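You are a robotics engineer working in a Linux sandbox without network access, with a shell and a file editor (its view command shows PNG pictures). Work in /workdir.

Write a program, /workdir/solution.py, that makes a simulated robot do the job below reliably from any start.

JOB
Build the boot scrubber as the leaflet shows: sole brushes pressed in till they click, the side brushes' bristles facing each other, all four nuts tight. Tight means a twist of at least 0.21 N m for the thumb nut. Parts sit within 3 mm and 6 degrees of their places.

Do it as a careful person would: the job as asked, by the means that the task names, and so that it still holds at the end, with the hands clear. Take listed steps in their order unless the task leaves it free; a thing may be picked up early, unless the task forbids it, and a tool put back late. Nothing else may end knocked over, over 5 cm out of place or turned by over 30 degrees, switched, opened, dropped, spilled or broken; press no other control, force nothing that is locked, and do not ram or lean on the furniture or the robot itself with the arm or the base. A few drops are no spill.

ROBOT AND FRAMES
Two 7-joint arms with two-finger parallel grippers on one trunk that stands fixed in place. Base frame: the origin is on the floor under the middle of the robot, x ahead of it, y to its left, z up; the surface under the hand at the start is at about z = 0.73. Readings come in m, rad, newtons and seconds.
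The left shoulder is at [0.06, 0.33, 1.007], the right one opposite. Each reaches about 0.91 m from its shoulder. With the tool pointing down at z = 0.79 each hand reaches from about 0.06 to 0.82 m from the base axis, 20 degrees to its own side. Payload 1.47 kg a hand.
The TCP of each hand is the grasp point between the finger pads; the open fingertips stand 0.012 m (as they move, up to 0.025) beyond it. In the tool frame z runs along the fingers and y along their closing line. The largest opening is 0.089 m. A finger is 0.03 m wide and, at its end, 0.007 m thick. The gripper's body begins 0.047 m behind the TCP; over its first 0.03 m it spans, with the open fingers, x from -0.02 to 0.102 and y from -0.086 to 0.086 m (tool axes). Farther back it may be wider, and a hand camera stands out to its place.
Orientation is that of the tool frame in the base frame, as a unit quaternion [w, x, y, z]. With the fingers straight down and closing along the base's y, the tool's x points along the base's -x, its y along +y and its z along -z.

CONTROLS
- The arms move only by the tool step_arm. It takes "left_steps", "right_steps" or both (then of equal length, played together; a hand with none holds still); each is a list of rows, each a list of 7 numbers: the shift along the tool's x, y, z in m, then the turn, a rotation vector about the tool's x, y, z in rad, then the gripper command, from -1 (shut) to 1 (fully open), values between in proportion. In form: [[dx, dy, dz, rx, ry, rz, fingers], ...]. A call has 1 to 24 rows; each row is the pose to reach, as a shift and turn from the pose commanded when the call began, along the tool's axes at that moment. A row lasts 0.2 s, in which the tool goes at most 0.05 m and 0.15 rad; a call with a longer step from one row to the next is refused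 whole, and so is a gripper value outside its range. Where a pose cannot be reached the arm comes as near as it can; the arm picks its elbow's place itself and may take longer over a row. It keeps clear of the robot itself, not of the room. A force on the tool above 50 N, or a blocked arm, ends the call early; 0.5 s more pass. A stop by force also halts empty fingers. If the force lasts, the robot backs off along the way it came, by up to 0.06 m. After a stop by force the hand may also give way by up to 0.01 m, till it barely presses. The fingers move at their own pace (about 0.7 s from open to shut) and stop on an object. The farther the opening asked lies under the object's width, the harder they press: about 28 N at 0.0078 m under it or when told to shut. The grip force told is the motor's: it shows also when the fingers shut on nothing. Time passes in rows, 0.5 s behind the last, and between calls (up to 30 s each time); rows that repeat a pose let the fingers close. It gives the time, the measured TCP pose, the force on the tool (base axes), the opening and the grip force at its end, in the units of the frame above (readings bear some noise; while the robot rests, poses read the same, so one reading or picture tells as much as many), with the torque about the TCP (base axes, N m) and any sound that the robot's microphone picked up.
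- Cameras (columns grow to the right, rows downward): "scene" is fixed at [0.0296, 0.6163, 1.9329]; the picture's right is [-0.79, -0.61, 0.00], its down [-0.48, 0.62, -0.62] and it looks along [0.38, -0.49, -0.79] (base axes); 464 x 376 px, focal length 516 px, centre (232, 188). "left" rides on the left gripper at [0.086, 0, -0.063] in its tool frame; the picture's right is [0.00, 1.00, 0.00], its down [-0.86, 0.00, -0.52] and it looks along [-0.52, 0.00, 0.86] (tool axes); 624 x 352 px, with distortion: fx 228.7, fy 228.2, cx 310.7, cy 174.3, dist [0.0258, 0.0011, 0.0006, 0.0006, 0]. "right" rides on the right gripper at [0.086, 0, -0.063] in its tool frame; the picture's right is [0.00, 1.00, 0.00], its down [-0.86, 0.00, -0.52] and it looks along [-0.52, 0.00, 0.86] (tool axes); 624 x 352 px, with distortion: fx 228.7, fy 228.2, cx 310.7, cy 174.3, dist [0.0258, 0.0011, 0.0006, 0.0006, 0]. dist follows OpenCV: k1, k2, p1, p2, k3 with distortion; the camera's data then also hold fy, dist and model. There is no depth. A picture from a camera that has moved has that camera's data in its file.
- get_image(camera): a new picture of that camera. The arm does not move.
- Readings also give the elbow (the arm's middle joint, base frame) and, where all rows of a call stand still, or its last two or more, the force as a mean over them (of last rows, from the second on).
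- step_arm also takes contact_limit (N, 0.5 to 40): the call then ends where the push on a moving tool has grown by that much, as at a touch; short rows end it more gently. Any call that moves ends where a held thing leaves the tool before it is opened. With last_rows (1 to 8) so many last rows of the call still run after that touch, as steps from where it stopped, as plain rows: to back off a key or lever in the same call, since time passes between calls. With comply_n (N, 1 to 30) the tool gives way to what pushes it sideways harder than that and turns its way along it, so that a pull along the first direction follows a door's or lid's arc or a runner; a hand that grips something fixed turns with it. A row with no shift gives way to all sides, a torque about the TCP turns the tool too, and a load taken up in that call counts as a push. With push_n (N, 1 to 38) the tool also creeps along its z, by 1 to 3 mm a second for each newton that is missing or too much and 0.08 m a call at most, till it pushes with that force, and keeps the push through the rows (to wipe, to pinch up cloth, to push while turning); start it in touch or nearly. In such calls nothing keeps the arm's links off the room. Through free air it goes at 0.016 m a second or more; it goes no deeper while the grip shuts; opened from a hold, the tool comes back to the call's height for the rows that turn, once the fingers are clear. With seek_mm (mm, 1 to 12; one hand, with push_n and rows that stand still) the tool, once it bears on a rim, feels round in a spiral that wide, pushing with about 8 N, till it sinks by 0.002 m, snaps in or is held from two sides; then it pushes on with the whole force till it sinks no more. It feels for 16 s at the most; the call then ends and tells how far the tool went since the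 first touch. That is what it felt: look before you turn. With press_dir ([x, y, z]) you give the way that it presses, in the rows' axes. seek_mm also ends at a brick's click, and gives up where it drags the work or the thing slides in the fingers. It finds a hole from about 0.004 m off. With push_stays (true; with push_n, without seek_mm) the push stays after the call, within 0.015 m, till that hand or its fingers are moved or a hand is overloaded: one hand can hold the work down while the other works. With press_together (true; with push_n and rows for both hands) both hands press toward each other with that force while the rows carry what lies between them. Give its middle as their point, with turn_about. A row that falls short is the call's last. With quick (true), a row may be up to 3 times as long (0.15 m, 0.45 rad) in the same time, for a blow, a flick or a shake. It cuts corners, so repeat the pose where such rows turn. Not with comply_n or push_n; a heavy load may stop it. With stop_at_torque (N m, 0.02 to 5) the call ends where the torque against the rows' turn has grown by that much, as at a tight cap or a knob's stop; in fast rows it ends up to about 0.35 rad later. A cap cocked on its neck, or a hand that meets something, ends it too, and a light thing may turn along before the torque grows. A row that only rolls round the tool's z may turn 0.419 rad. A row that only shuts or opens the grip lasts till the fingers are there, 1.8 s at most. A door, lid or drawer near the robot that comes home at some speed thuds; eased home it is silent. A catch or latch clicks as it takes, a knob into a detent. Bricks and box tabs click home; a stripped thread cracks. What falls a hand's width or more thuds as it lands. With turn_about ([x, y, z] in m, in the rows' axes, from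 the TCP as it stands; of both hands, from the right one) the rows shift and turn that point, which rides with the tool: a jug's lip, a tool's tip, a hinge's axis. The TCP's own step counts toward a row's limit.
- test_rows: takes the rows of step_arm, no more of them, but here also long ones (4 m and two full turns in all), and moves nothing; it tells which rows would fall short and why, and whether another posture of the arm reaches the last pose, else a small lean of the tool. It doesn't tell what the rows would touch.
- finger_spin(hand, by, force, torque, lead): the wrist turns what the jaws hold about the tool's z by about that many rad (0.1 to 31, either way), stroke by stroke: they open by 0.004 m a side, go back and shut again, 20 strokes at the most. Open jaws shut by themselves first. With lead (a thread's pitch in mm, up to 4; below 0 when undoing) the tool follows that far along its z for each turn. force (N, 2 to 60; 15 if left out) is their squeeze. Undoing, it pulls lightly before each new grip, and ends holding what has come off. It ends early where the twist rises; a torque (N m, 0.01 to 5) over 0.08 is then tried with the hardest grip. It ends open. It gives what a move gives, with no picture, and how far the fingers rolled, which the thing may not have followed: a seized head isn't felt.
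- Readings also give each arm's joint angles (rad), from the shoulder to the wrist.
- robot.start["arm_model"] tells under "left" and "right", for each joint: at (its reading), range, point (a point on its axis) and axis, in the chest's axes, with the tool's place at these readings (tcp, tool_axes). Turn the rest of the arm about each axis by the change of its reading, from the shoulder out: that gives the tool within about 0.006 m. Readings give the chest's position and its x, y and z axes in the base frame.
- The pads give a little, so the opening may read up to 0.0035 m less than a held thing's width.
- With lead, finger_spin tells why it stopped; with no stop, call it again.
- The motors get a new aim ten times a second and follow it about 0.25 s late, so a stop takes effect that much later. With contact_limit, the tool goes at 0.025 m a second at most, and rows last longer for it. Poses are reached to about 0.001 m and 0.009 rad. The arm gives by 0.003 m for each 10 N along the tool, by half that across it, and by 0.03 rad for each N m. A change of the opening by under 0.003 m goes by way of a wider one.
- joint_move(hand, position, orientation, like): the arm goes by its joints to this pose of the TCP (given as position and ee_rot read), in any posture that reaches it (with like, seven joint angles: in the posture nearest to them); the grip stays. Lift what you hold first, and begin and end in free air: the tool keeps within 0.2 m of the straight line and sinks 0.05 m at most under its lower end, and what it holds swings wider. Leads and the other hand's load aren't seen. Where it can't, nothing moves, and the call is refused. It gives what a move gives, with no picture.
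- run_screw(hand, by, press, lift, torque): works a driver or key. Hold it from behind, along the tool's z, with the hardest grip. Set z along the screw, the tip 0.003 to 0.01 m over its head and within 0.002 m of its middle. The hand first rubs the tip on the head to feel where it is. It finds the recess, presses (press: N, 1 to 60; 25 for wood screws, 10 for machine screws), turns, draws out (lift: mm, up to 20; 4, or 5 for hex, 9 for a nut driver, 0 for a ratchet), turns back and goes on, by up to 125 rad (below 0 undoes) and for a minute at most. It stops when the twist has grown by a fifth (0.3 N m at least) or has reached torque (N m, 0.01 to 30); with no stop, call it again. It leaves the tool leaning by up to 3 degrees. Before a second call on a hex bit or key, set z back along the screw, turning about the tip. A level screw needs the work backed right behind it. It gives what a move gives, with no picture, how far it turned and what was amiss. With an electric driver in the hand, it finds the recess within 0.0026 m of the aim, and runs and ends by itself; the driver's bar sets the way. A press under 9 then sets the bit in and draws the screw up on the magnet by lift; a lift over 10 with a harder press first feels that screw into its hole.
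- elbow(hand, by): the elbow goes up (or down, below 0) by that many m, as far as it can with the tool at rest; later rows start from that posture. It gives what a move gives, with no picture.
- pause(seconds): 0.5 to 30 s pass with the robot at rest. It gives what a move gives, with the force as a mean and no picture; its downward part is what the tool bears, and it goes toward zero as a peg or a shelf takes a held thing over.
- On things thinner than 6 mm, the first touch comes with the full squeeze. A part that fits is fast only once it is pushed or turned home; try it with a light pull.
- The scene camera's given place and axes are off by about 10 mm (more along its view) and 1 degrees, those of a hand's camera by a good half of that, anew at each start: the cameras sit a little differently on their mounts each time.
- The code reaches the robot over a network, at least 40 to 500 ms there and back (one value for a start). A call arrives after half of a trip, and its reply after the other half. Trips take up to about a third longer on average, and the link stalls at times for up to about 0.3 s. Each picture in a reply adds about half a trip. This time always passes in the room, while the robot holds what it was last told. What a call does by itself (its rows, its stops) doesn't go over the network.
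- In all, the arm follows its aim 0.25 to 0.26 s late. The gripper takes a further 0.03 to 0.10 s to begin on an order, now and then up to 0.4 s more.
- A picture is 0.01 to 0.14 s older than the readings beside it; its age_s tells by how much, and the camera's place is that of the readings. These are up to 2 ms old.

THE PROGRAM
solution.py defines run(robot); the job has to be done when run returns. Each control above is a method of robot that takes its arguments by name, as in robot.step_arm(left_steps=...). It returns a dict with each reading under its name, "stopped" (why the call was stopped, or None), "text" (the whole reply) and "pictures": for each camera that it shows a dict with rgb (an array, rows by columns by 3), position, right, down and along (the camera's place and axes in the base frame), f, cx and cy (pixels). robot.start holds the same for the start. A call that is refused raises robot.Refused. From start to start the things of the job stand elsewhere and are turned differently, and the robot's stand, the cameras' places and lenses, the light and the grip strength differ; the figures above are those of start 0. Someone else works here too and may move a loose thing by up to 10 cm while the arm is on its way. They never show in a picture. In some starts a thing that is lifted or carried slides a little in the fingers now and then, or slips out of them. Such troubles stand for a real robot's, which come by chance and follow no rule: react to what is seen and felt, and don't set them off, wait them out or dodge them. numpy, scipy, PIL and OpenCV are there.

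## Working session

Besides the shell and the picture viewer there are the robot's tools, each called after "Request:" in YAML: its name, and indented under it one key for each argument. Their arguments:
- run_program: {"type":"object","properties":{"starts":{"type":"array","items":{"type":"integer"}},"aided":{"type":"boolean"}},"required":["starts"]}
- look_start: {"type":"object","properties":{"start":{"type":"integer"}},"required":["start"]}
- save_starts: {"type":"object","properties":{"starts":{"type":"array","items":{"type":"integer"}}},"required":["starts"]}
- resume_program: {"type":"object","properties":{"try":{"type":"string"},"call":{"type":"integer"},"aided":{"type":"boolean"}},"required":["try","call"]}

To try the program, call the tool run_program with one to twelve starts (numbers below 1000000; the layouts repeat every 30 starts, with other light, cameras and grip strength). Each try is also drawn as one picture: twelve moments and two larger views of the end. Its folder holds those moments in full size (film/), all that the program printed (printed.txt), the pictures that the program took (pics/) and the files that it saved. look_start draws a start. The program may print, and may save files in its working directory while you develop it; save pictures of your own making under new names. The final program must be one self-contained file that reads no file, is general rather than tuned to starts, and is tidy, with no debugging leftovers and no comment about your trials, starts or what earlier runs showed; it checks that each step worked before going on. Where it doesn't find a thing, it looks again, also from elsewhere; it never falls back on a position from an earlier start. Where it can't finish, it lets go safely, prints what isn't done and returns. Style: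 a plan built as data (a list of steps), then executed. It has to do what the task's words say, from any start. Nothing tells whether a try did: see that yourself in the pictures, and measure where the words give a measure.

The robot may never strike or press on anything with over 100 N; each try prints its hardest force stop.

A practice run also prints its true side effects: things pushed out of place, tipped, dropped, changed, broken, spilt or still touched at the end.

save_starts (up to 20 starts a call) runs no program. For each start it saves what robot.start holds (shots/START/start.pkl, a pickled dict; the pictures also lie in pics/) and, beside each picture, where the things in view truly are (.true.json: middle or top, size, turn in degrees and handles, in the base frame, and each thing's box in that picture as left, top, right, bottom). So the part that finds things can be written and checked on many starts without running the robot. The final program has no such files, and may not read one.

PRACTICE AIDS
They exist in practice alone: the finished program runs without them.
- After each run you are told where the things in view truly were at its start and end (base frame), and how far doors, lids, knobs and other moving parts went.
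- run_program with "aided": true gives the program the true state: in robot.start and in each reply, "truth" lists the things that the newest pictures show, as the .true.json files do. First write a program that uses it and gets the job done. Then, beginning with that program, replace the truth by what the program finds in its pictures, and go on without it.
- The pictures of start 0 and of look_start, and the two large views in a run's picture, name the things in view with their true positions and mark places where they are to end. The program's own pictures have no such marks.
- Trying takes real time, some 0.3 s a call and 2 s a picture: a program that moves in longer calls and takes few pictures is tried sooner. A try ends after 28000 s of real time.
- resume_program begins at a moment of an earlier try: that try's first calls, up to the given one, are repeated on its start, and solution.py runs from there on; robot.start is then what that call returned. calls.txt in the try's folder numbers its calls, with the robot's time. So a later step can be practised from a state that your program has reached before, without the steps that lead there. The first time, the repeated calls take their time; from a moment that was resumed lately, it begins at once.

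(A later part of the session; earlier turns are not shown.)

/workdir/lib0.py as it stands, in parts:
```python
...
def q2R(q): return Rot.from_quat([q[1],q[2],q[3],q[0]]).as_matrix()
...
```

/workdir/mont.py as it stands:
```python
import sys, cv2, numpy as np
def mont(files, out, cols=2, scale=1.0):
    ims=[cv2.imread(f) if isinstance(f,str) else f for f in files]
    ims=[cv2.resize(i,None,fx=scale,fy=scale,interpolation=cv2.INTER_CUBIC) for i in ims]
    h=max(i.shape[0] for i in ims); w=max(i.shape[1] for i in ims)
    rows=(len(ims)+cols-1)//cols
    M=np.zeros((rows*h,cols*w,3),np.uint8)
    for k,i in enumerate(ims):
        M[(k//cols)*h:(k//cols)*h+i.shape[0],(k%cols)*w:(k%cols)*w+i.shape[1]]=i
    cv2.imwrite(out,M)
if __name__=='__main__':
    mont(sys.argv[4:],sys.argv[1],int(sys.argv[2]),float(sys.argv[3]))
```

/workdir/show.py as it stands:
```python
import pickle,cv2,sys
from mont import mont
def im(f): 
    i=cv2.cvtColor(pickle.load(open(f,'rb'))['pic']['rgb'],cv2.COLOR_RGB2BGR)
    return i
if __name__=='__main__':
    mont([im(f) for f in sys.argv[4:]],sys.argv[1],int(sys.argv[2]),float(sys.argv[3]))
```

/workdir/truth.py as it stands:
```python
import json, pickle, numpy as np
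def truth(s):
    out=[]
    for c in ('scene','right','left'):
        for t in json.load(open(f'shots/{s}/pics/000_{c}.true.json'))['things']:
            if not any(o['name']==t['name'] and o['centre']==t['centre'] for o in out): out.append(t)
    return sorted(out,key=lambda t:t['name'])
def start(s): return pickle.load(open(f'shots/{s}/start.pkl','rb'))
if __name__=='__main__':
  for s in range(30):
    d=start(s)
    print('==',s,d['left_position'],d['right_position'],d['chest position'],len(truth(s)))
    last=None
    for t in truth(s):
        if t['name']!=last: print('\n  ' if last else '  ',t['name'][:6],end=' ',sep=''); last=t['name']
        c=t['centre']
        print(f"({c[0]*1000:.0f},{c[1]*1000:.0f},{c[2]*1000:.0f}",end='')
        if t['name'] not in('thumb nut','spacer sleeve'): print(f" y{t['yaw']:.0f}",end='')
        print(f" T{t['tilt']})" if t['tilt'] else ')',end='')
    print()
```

View /workdir/v/a.png

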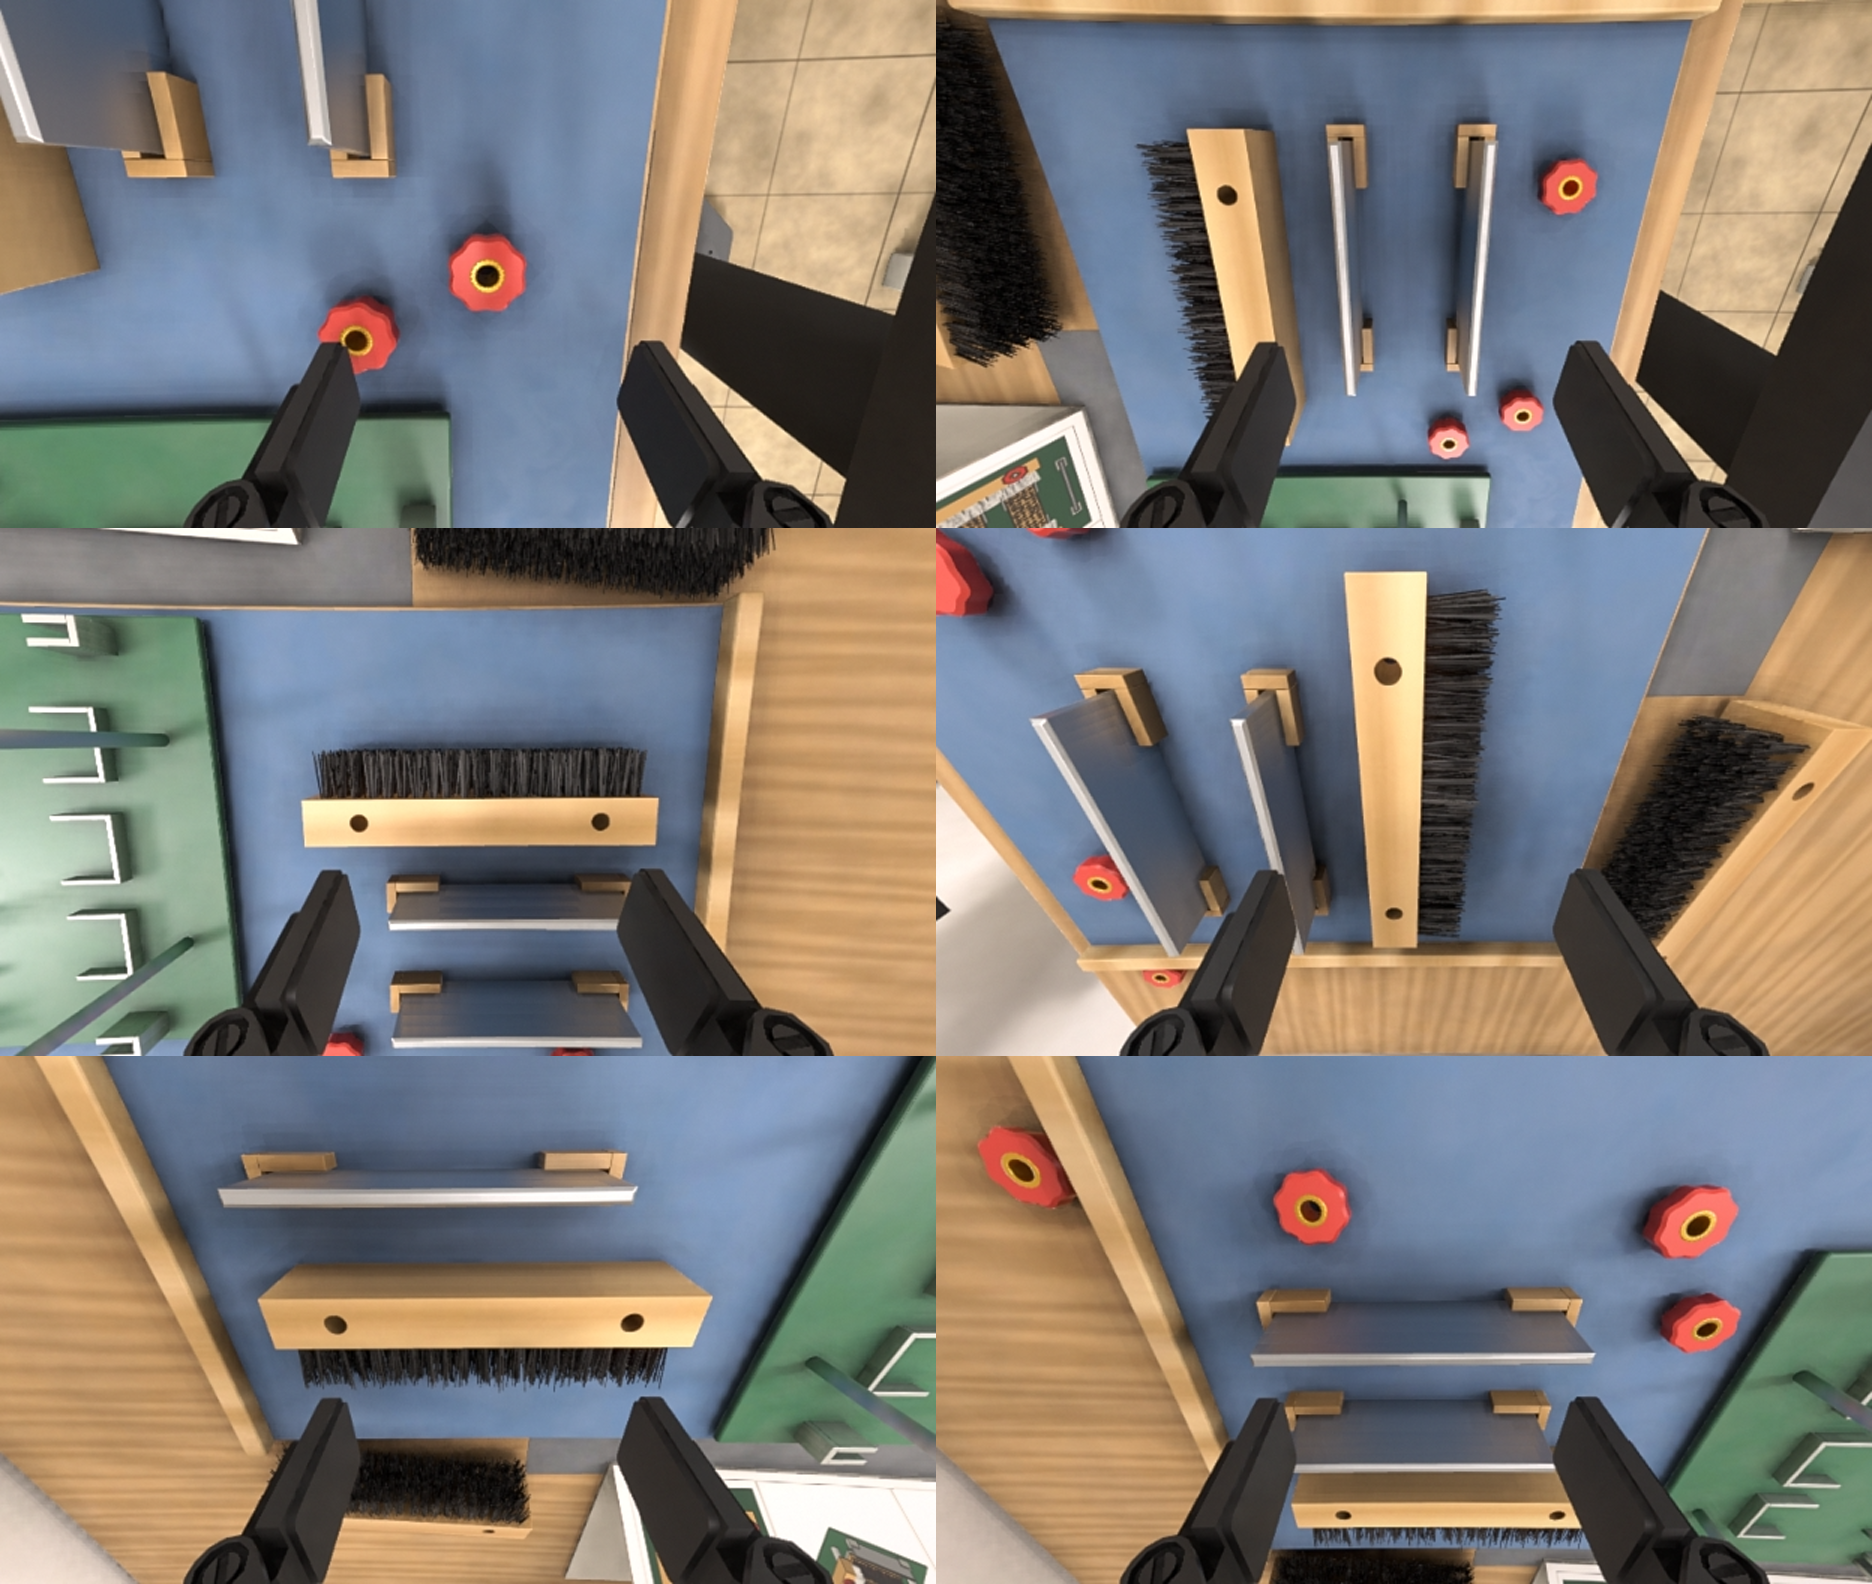

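View /workdir/v/b.png

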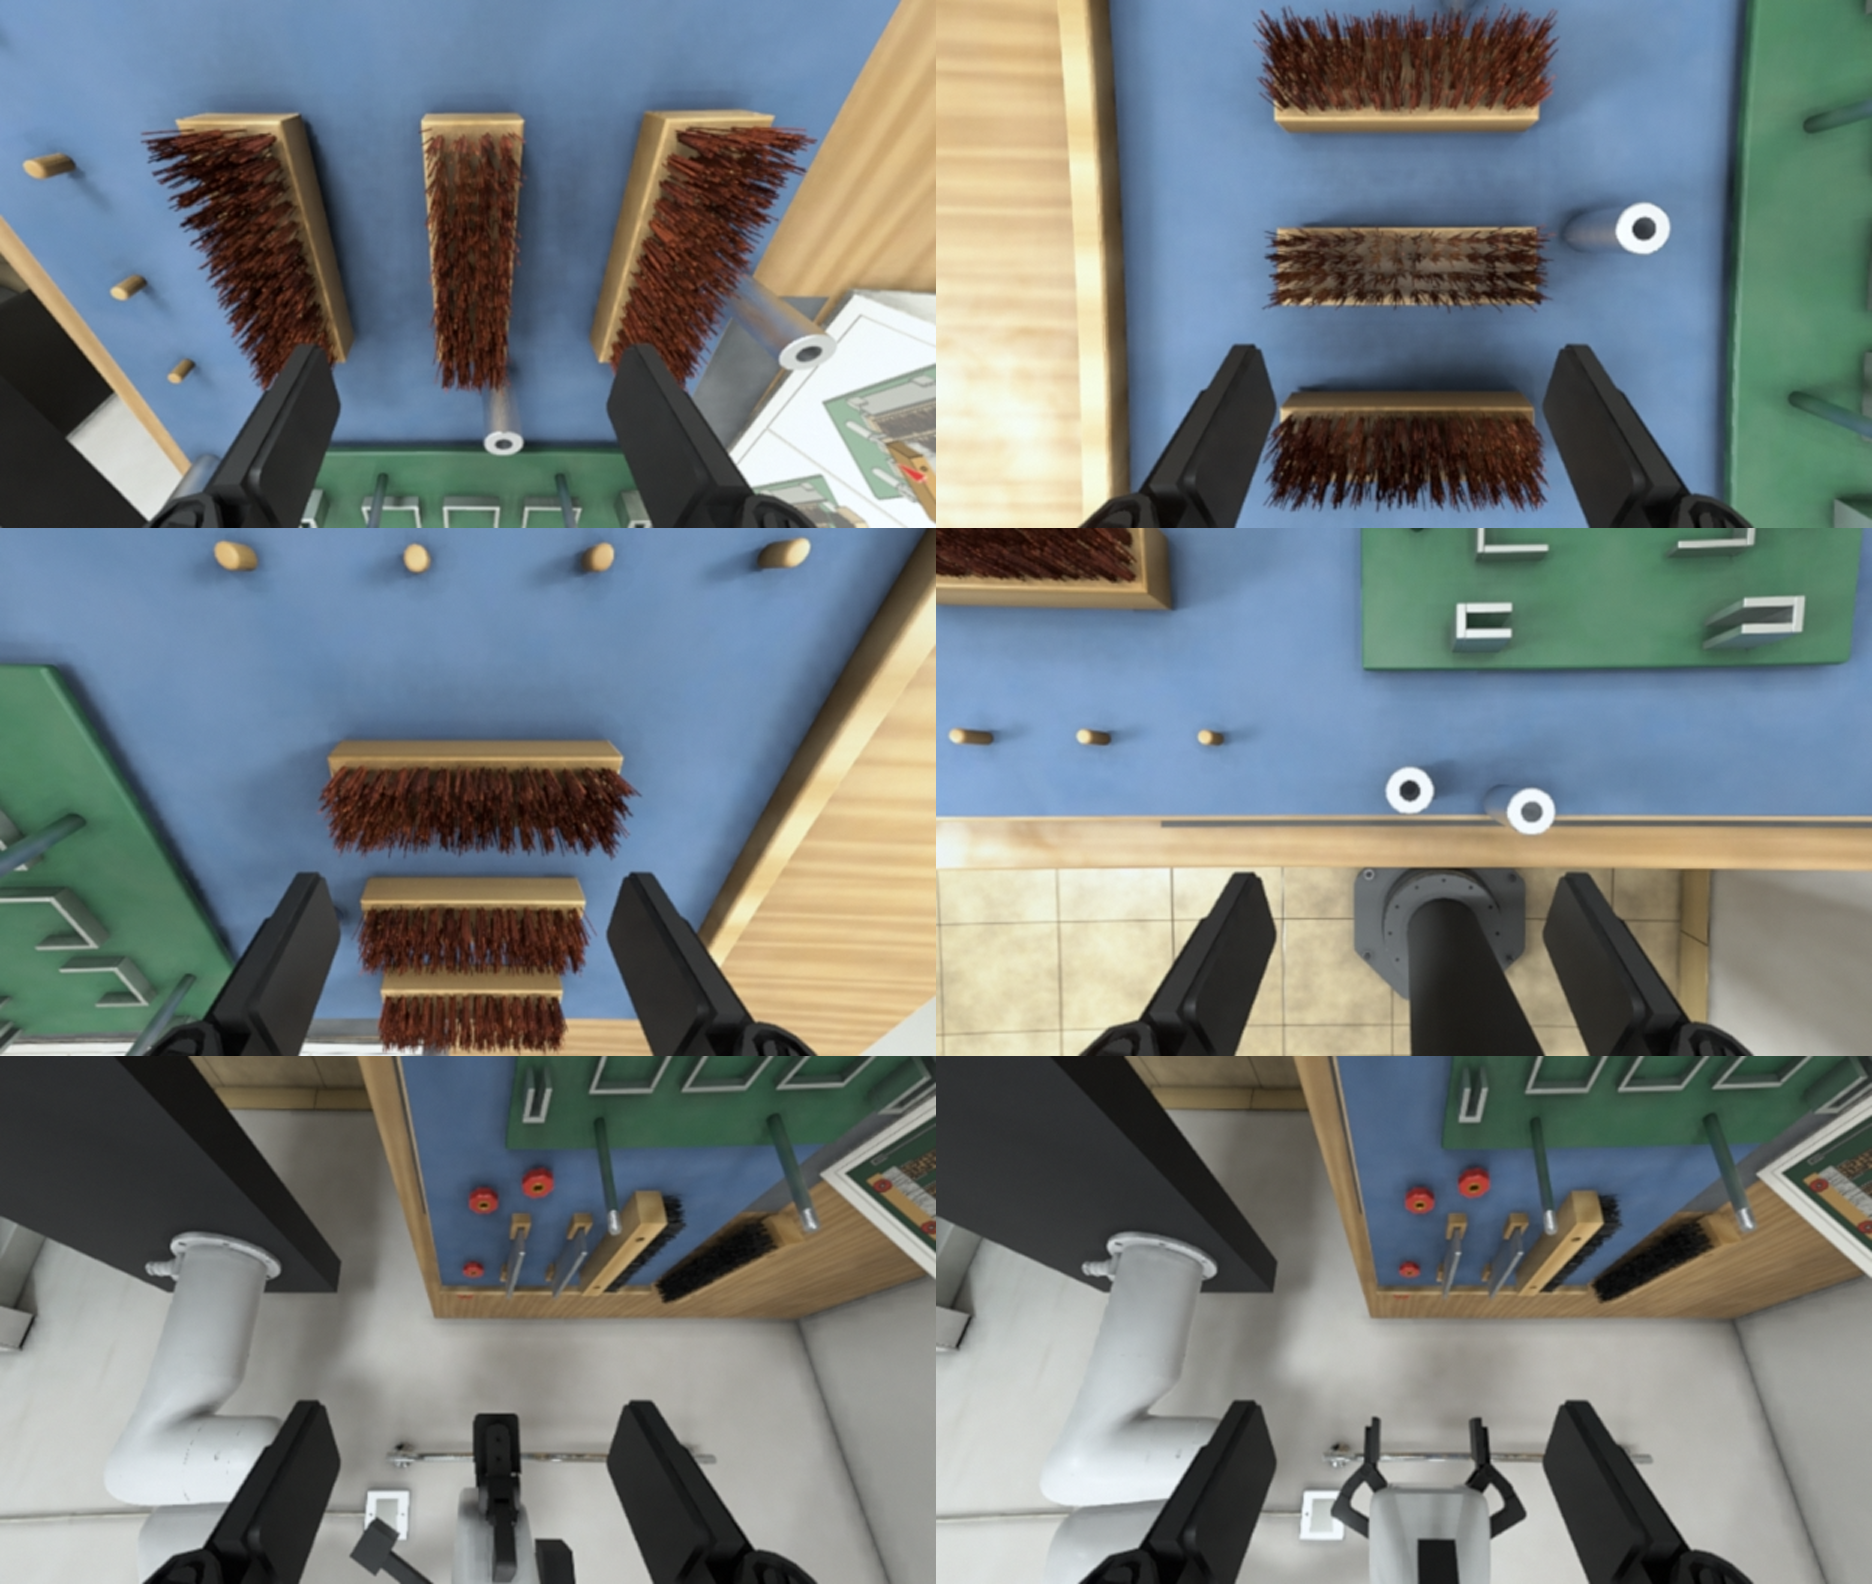

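View /workdir/v/c.png

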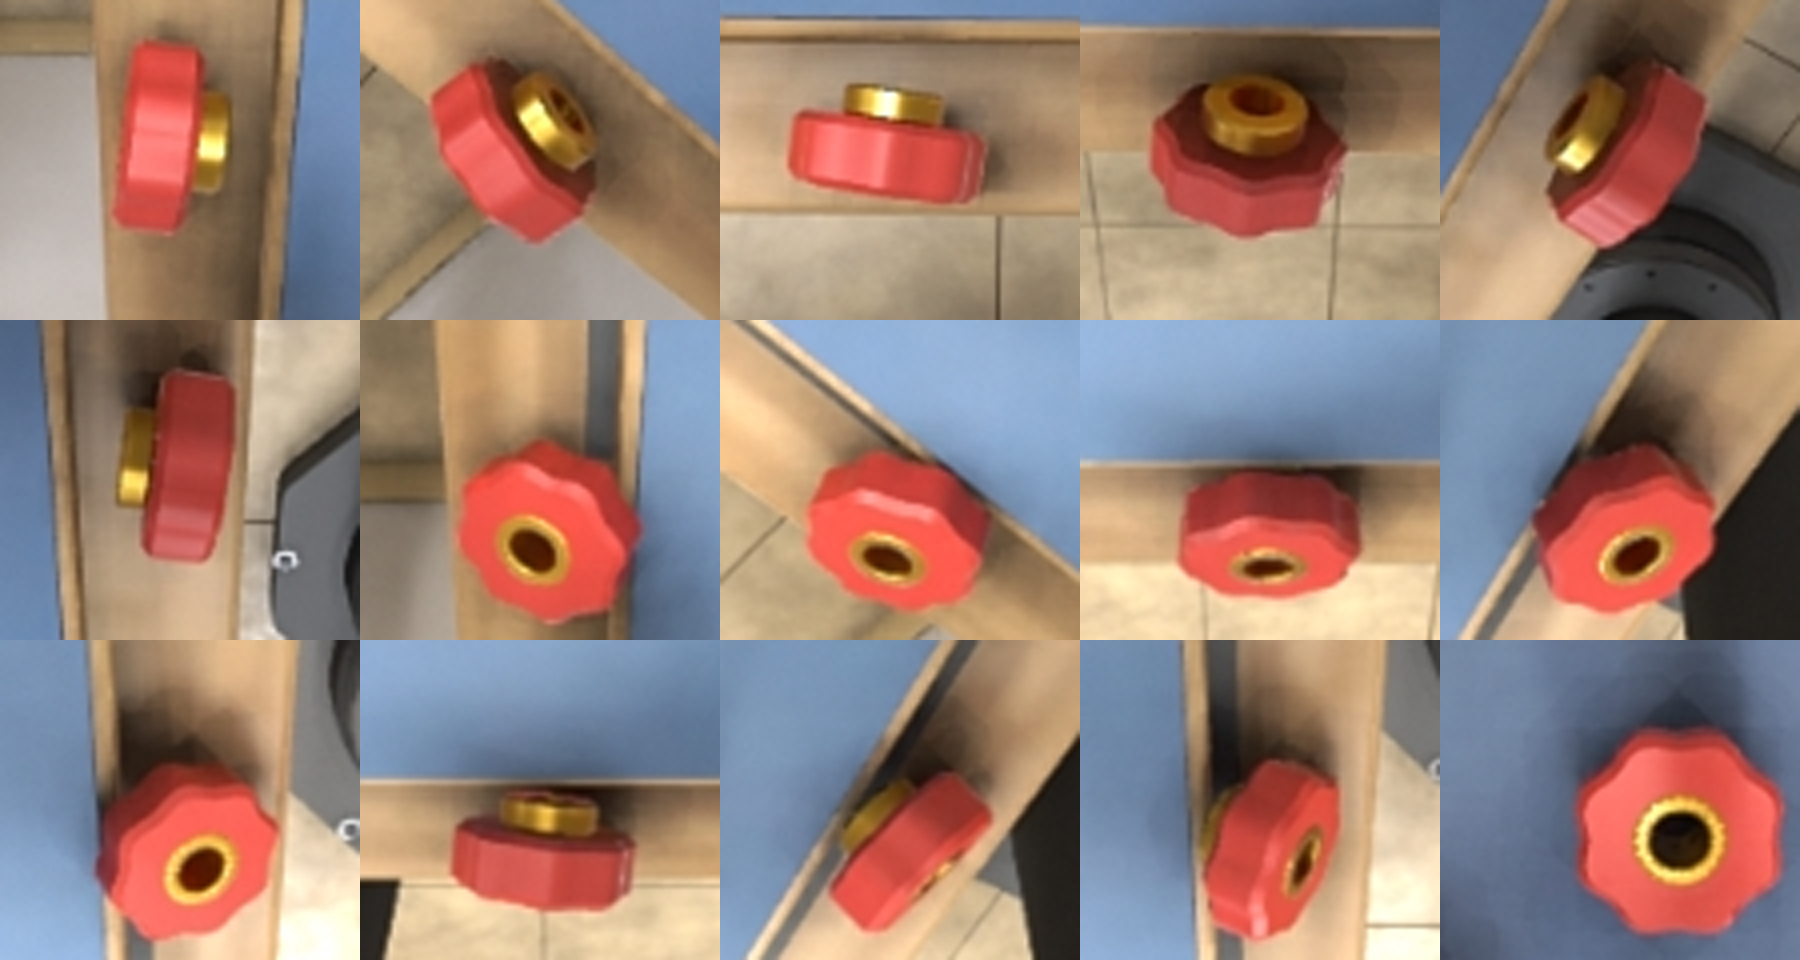

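```bash
cd /workdir; python3 - <<'E'
from truth import *
from lib0 import q2R
for s in range(0,30,2):
    d=start(s)
    for h in ('left','right'):
        c=d['pictures'][h]; R=q2R(d[h+'_ee_rot']); p=np.array(d[h+'_position'])
        print(s,h,np.round(R.T@(c['position']-p),4),np.round(R.T@c['along'],3),np.round(R.T@c['right'],3),c['f'],c['fy'],c['cx'],c['cy'],c['dist'],c['rgb'].shape[:2],d[h+'_finger_gap'])
    c=d['pictures']['scene']; print('    ',c['position'],c['f'],c['rgb'].shape,list(c.keys())[4:])
E
R=runs/005_start0; python3 show.py v/a.png 3 1 $R/calR{0,1,2,3,4,5,6,7,8,9,10,11}.pkl
```

```text
0 left [ 0.0871  0.     -0.0632] [-0.518  0.     0.856] [0.001 1.    0.   ] 228.7 228.2 310.7 174.3 [0.0258 0.0011 0.0006 0.0006 0.    ] (352, 624) 0.0885
0 right [ 0.0863  0.0006 -0.0632] [-0.518  0.     0.856] [0.001 1.    0.   ] 228.7 228.2 310.7 174.3 [0.0258 0.0011 0.0006 0.0006 0.    ] (352, 624) 0.0888
     [0.0296 0.6163 1.9329] 516.5 (376, 464, 3) ['f', 'cx', 'cy', 'age_s', 'rgb']
2 left [ 0.0858  0.0013 -0.0634] [-0.518 -0.     0.855] [0.    1.    0.001] 228.7 228.2 310.7 174.3 [0.0258 0.0011 0.0006 0.0006 0.    ] (352, 624) 0.0888
2 right [ 0.0857 -0.0006 -0.0633] [-0.518 -0.001  0.855] [-0.     1.     0.001] 228.7 228.2 310.7 174.3 [0.0258 0.0011 0.0006 0.0006 0.    ] (352, 624) 0.0889
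     [ 0.1816 -0.2346  1.9202] 405.3 (376, 464, 3) ['f', 'cx', 'cy', 'age_s', 'rgb']
4 left [ 0.0861  0.0006 -0.0631] [-0.517  0.001  0.856] [ 0.001  1.    -0.   ] 228.7 228.2 310.7 174.3 [0.0258 0.0011 0.0006 0.0006 0.    ] (352, 624) 0.089
4 right [ 0.0856 -0.0001 -0.0633] [-0.518  0.     0.855] [ 0.  1. -0.] 228.7 228.2 310.7 174.3 [0.0258 0.0011 0.0006 0.0006 0.    ] (352, 624) 0.0887
     [ 0.2314 -0.0456  1.7988] 394.0 (376, 464, 3) ['f', 'cx', 'cy', 'age_s', 'rgb']
6 left [ 0.0859  0.0009 -0.0634] [-0.517  0.     0.856] [0.001 1.    0.   ] 228.7 228.2 310.7 174.3 [0.0258 0.0011 0.0006 0.0006 0.    ] (352, 624) 0.0887
6 right [ 0.086  -0.0004 -0.0634] [-0.517  0.     0.856] [0.001 1.    0.   ] 228.7 228.2 310.7 174.3 [0.0258 0.0011 0.0006 0.0006 0.    ] (352, 624) 0.0889
     [0.0868 1.2211 1.7068] 516.5 (376, 464, 3) ['f', 'cx', 'cy', 'age_s', 'rgb']
8 left [ 0.0869 -0.0011 -0.0631] [-0.518 -0.001  0.856] [0.    1.    0.002] 228.7 228.2 310.7 174.3 [0.0258 0.0011 0.0006 0.0006 0.    ] (352, 624) 0.0889
8 right [ 0.0869  0.0007 -0.0632] [-0.518 -0.001  0.856] [0.    1.    0.002] 228.7 228.2 310.7 174.3 [0.0258 0.0011 0.0006 0.0006 0.    ] (352, 624) 0.0889
     [-0.0087  0.056   2.1244] 449.9 (376, 464, 3) ['f', 'cx', 'cy', 'age_s', 'rgb']
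10 left [ 0.0873  0.0004 -0.0633] [-0.517  0.001  0.856] [ 0.001  1.    -0.   ] 228.7 228.2 310.7 174.3 [0.0258 0.0011 0.0006 0.0006 0.    ] (352, 624) 0.0892
10 right [ 0.0855  0.0005 -0.0632] [-0.517  0.001  0.856] [ 0.001  1.    -0.   ] 228.7 228.2 310.7 174.3 [0.0258 0.0011 0.0006 0.0006 0.    ] (352, 624) 0.0886
     [ 0.2458 -0.3343  1.797 ] 390.5 (376, 464, 3) ['f', 'cx', 'cy', 'age_s', 'rgb']
12 left [ 0.0868  0.0004 -0.0632] [-0.518 -0.001  0.856] [0.    1.    0.001] 228.7 228.2 310.7 174.3 [0.0258 0.0011 0.0006 0.0006 0.    ] (352, 624) 0.0891
12 right [ 0.0856  0.0001 -0.0636] [-0.518 -0.001  0.855] [0.    1.    0.001] 228.7 228.2 310.7 174.3 [0.0258 0.0011 0.0006 0.0006 0.    ] (352, 624) 0.0887
     [0.2647 0.7011 1.5095] 389.3 (376, 464, 3) ['f', 'cx', 'cy', 'age_s', 'rgb']
14 left [ 0.0855  0.0001 -0.0634] [-0.518  0.002  0.856] [ 0.003  1.    -0.001] 228.7 228.2 310.7 174.3 [0.0258 0.0011 0.0006 0.0006 0.    ] (352, 624) 0.0889
14 right [ 0.0862 -0.0004 -0.0632] [-0.518  0.002  0.856] [ 0.004  1.    -0.001] 228.7 228.2 310.7 174.3 [0.0258 0.0011 0.0006 0.0006 0.    ] (352, 624) 0.089
     [-0.0669  0.9076  2.3352] 516.5 (376, 464, 3) ['f', 'cx', 'cy', 'age_s', 'rgb']
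16 left [ 0.0863  0.0009 -0.0633] [-0.518  0.001  0.856] [ 0.001  1.    -0.   ] 228.7 228.2 310.7 174.3 [0.0258 0.0011 0.0006 0.0006 0.    ] (352, 624) 0.0888
16 right [ 0.0857 -0.0005 -0.0633] [-0.518  0.001  0.856] [ 0.001  1.    -0.   ] 228.7 228.2 310.7 174.3 [0.0258 0.0011 0.0006 0.0006 0.    ] (352, 624) 0.0887
     [-0.0023  0.9258  2.26  ] 516.5 (376, 464, 3) ['f', 'cx', 'cy', 'age_s', 'rgb']
18 left [ 0.0856  0.0006 -0.0632] [-0.517  0.002  0.856] [ 0.001  1.    -0.001] 228.7 228.2 310.7 174.3 [0.0258 0.0011 0.0006 0.0006 0.    ] (352, 624) 0.0888
18 right [ 0.0858 -0.0005 -0.0635] [-0.516  0.     0.857] [ 0.  1. -0.] 228.7 228.2 310.7 174.3 [0.0258 0.0011 0.0006 0.0006 0.    ] (352, 624) 0.0888
     [0.1305 0.6311 1.9432] 516.5 (376, 464, 3) ['f', 'cx', 'cy', 'age_s', 'rgb']
20 left [ 0.0871 -0.0009 -0.0632] [-0.517  0.001  0.856] [-0.001  1.    -0.001] 228.7 228.2 310.7 174.3 [0.0258 0.0011 0.0006 0.0006 0.    ] (352, 624) 0.0888
20 right [ 0.0881  0.0008 -0.0625] [-0.518  0.     0.856] [-0.001  1.    -0.001] 228.7 228.2 310.7 174.3 [0.0258 0.0011 0.0006 0.0006 0.    ] (352, 624) 0.0889
     [ 0.1989 -0.2563  1.8089] 379.4 (376, 464, 3) ['f', 'cx', 'cy', 'age_s', 'rgb']
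22 left [ 0.086   0.0012 -0.0632] [-0.517  0.002  0.856] [ 0.002  1.    -0.001] 228.7 228.2 310.7 174.3 [0.0258 0.0011 0.0006 0.0006 0.    ] (352, 624) 0.0887
22 right [ 0.0857 -0.0002 -0.0632] [-0.517  0.002  0.856] [ 0.002  1.    -0.001] 228.7 228.2 310.7 174.3 [0.0258 0.0011 0.0006 0.0006 0.    ] (352, 624) 0.0888
     [-0.0674  1.4034  1.8244] 516.5 (376, 464, 3) ['f', 'cx', 'cy', 'age_s', 'rgb']
24 left [ 0.0855 -0.0011 -0.0634] [-0.517  0.     0.856] [0.002 1.    0.001] 228.7 228.2 310.7 174.3 [0.0258 0.0011 0.0006 0.0006 0.    ] (352, 624) 0.0888
24 right [ 0.0871 -0.0002 -0.0635] [-0.517 -0.001  0.856] [0.001 1.    0.001] 228.7 228.2 310.7 174.3 [0.0258 0.0011 0.0006 0.0006 0.    ] (352, 624) 0.0887
     [-0.0138  0.9258  1.5519] 516.5 (376, 464, 3) ['f', 'cx', 'cy', 'age_s', 'rgb']
26 left [ 0.0868  0.0007 -0.063 ] [-0.518  0.     0.855] [-0.001  1.    -0.   ] 228.7 228.2 310.7 174.3 [0.0258 0.0011 0.0006 0.0006 0.    ] (352, 624) 0.089
26 right [ 0.0855  0.0001 -0.0633] [-0.518 -0.     0.855] [-0.001  1.    -0.   ] 228.7 228.2 310.7 174.3 [0.0258 0.0011 0.0006 0.0006 0.    ] (352, 624) 0.0887
     [ 0.0834 -0.0842  1.8527] 440.8 (376, 464, 3) ['f', 'cx', 'cy', 'age_s', 'rgb']
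28 left [ 0.0871 -0.0012 -0.0625] [-0.517 -0.     0.856] [0.001 1.    0.   ] 228.7 228.2 310.7 174.3 [0.0258 0.0011 0.0006 0.0006 0.    ] (352, 624) 0.0885
28 right [ 0.0869 -0.0002 -0.063 ] [-0.517 -0.     0.856] [0. 1. 0.] 228.7 228.2 310.7 174.3 [0.0258 0.0011 0.0006 0.0006 0.    ] (352, 624) 0.0887
     [0.0443 0.9015 2.2645] 516.5 (376, 464, 3) ['f', 'cx', 'cy', 'age_s', 'rgb']
```

View /workdir/v/a.png

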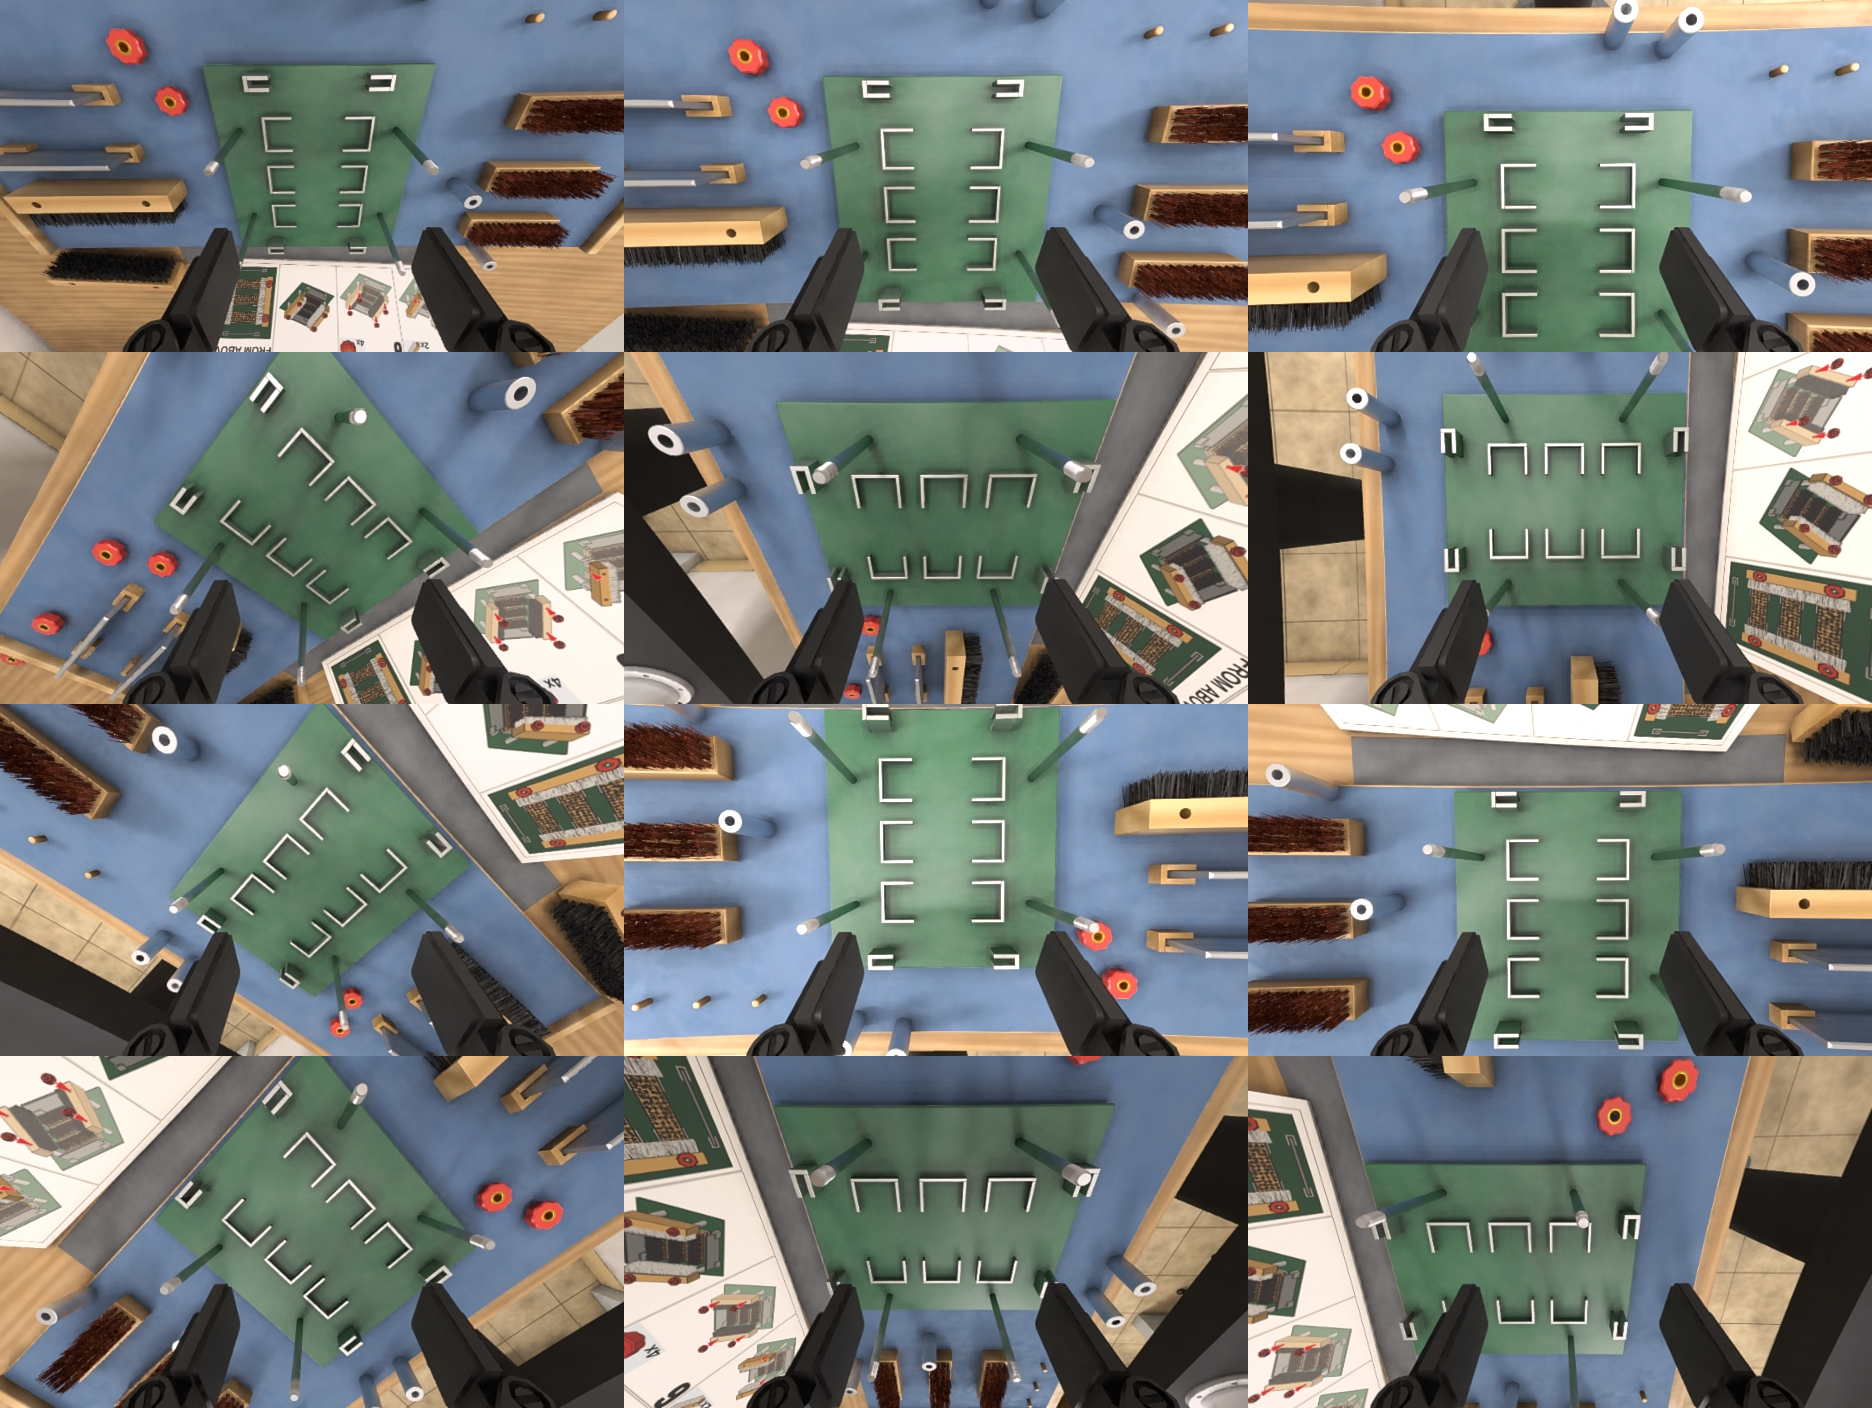

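```bash
cd /workdir; python3 - <<'E'
import pickle,numpy as np,glob
from scipy.spatial.transform import Rotation as Rot
np.set_printoptions(suppress=True,linewidth=200)
a=np.arcsin(0.5175); M=np.array([[0,-np.cos(a),-np.sin(a)],[1,0,0],[0,-np.sin(a),np.cos(a)]])
for t in [f'calR{k}' for k in range(12)]+[f'calL{k}' for k in range(7)]+['gripA','gripB','gripC','gripD']:
    d=pickle.load(open(f'runs/005_start0/{t}.pkl','rb')); c=d['pic']
    Rc=np.c_[c['right'],c['down'],c['along']]; Rt=Rc@M.T
    print(t,np.round(Rt.T@(c['position']-d['p'])*1e3,1),'world diff',np.round((c['position']-Rt@[0.086,0,-0.0632]-d['p'])*1e3,1),np.round(Rot.from_matrix(d['R'].T@Rt).as_rotvec()*1e3,1),c['age_s'])
E
```

```text
calR0 [ 85.9   0.8 -63.4] world diff [0.1 0.8 0.2] [-1.1 -1.9 -1.4] 0.052
calR1 [ 86.    0.5 -63.3] world diff [-0.   0.5  0.1] [ 1.5 -0.3  0.1] 0.041
calR2 [ 86.4   0.3 -63.4] world diff [-0.2  0.3  0.3] [1.4 0.8 0.1] 0.032
calR3 [ 86.1   0.5 -63.2] world diff [0.3 0.4 0.1] [-0.2  1.1 -1. ] 0.021
calR4 [ 86.9   0.4 -63.5] world diff [0.4 0.9 0.3] [-1.  -0.2 -1.6] 0.025
calR5 [ 87.1  -0.1 -62.6] world diff [-0.1  1.2 -0. ] [ 0.   0.1 -1.5] 0.037
calR6 [ 86.9   0.1 -63.2] world diff [0.7 0.5 0.2] [-1.4  0.6 -1. ] 0.039
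calR7 [ 86.5   0.2 -63. ] world diff [ 0.5 -0.2  0.1] [-1.5  1.3  0.6] 0.023
calR8 [ 86.7   0.3 -62.6] world diff [ 0.9 -0.3 -0.2] [-0.2  0.4  0.1] 0.025
calR9 [ 86.   -0.5 -63. ] world diff [ 0.4  0.3 -0.1] [-0.9  1.5 -0.5] 0.029
calR10 [ 85.7  -0.1 -63.3] world diff [0.1 0.3 0.1] [ 0.8  0.9 -0.3] 0.043
calR11 [ 86.2  -0.3 -63.7] world diff [ 0.3 -0.1  0.6] [-1.2  1.7  1.4] 0.025
calL0 [ 86.8  -0.1 -63.6] world diff [-0.8 -0.1  0.4] [0.2 0.5 0.7] 0.05
calL1 [ 86.7  -0.2 -62.9] world diff [-0.7 -0.2 -0.1] [ 0.3 -1.3 -0.8] 0.032
calL2 [ 86.7   0.5 -62.9] world diff [-0.8 -0.2 -0.3] [ 1.3 -0.9  0.8] 0.037
calL3 [ 86.2   0.7 -63. ] world diff [-0.7 -0.2 -0.2] [ 0.7  1.3 -1.5] 0.054
calL4 [ 86.4   0.9 -63. ] world diff [-0.9 -0.4  0. ] [-1.1 -0.3  0.8] 0.03
calL5 [ 85.6   0.1 -63.5] world diff [-0.5 -0.   0.1] [0.3 0.8 0.4] 0.041
calL6 [ 86.1  -0.8 -63.4] world diff [-0.8  0.1  0.2] [ 0.2 -0.7  0.7] 0.053
gripA [ 86.2  -0.7 -63.3] world diff [-0.7  0.2 -0. ] [-0.2  0.6  0.8] 0.034
gripB [ 86.1  -0.6 -63.4] world diff [-0.6  0.2  0.1] [0.3 0.6 1.5] 0.025
gripC [ 86.1  -0.6 -63.4] world diff [-0.6  0.2  0.1] [0.2 0.6 1.5] 0.047
gripD [ 86.   -0.6 -63.3] world diff [-0.6  0.1  0.1] [0.3 0.6 1.5] 0.035
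```

```bash
cd /workdir; cat > geo.py <<'E'
import pickle,numpy as np,cv2
from scipy.spatial.transform import Rotation as Rot
from scipy.optimize import least_squares
from scipy.ndimage import map_coordinates
np.set_printoptions(suppress=True,linewidth=200,precision=4)
a=np.arcsin(0.5175); M=np.array([[0,-np.cos(a),-np.sin(a)],[1,0,0],[0,-np.sin(a),np.cos(a)]])
MP=np.array([0.086,0,-0.0632])
class V:
    def __init__(s,f,usetcp=False):
        d=pickle.load(open(f,'rb')); c=d['pic']; s.d=d; s.c=c; s.rgb=c['rgb']; s.f=f
        s.R0=Rot.from_matrix(np.c_[c['right'],c['down'],c['along']]).as_matrix(); s.p0=np.array(c['position'])
        s.Rt=s.R0@M.T; s.pt=s.p0-s.Rt@MP
        if usetcp: s.p0=d['p']+s.Rt@MP; s.pt=d['p']
        s.fix(np.zeros(6))
    def fix(s,x): s.R=s.R0@Rot.from_rotvec(x[3:6]).as_matrix(); s.p=s.p0+s.R0@x[:3]; s.k=x[6:] if len(x)>6 else np.zeros(4); return s
    def proj(s,P):
        Q=(np.asarray(P)-s.p)@s.R; x=Q[...,0]/Q[...,2]; y=Q[...,1]/Q[...,2]; c=s.c; k1,k2,p1,p2,k3=c['dist']
        r2=x*x+y*y; g=1+(k1+s.k[3])*r2+k2*r2*r2
        return np.stack([(1+s.k[0])*c['f']*(x*g+2*p1*x*y+p2*(r2+2*x*x))+c['cx']+s.k[1],(1+s.k[0])*c['fy']*(y*g+p1*(r2+2*y*y)+2*p2*x*y)+c['cy']+s.k[2]],-1)
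    def ortho(s,c,half,res=0.0005,ax=np.eye(3)[:2]):
        u=np.arange(-half[0],half[0]+1e-9,res); v=np.arange(-half[1],half[1]+1e-9,res)
        P=np.array(c)+u[None,:,None]*ax[0]+v[:,None,None]*ax[1]; uv=s.proj(P).astype(np.float32)
        return cv2.remap(s.rgb[...,::-1].copy(),uv[...,0],uv[...,1],cv2.INTER_CUBIC)
def grid(im,half,res,step=0.01):
    im=im.copy()
    for k in range(-30,31):
        x=int(round((k*step+half[0])/res)); y=int(round((k*step+half[1])/res)); col=(0,0,255) if k==0 else (0,255,255) if k%5==0 else (255,255,255)
        o=im.copy(); cv2.line(o,(x,0),(x,im.shape[0]),col,1); cv2.line(o,(0,y),(im.shape[1],y),col,1); im=cv2.addWeighted(o,0.25,im,0.75,0)
    return im
E
python3 - <<'E'
from geo import *
from mont import mont
h=(0.15,0.13); r=0.00033
mont([grid(V(f'runs/005_start0/calR{k}.pkl').ortho([0.565,-0.005,0.757],h,r),h,r) for k in (7,8,5,2)],'v/a.png',2)
E
```

```text
(no output)
```

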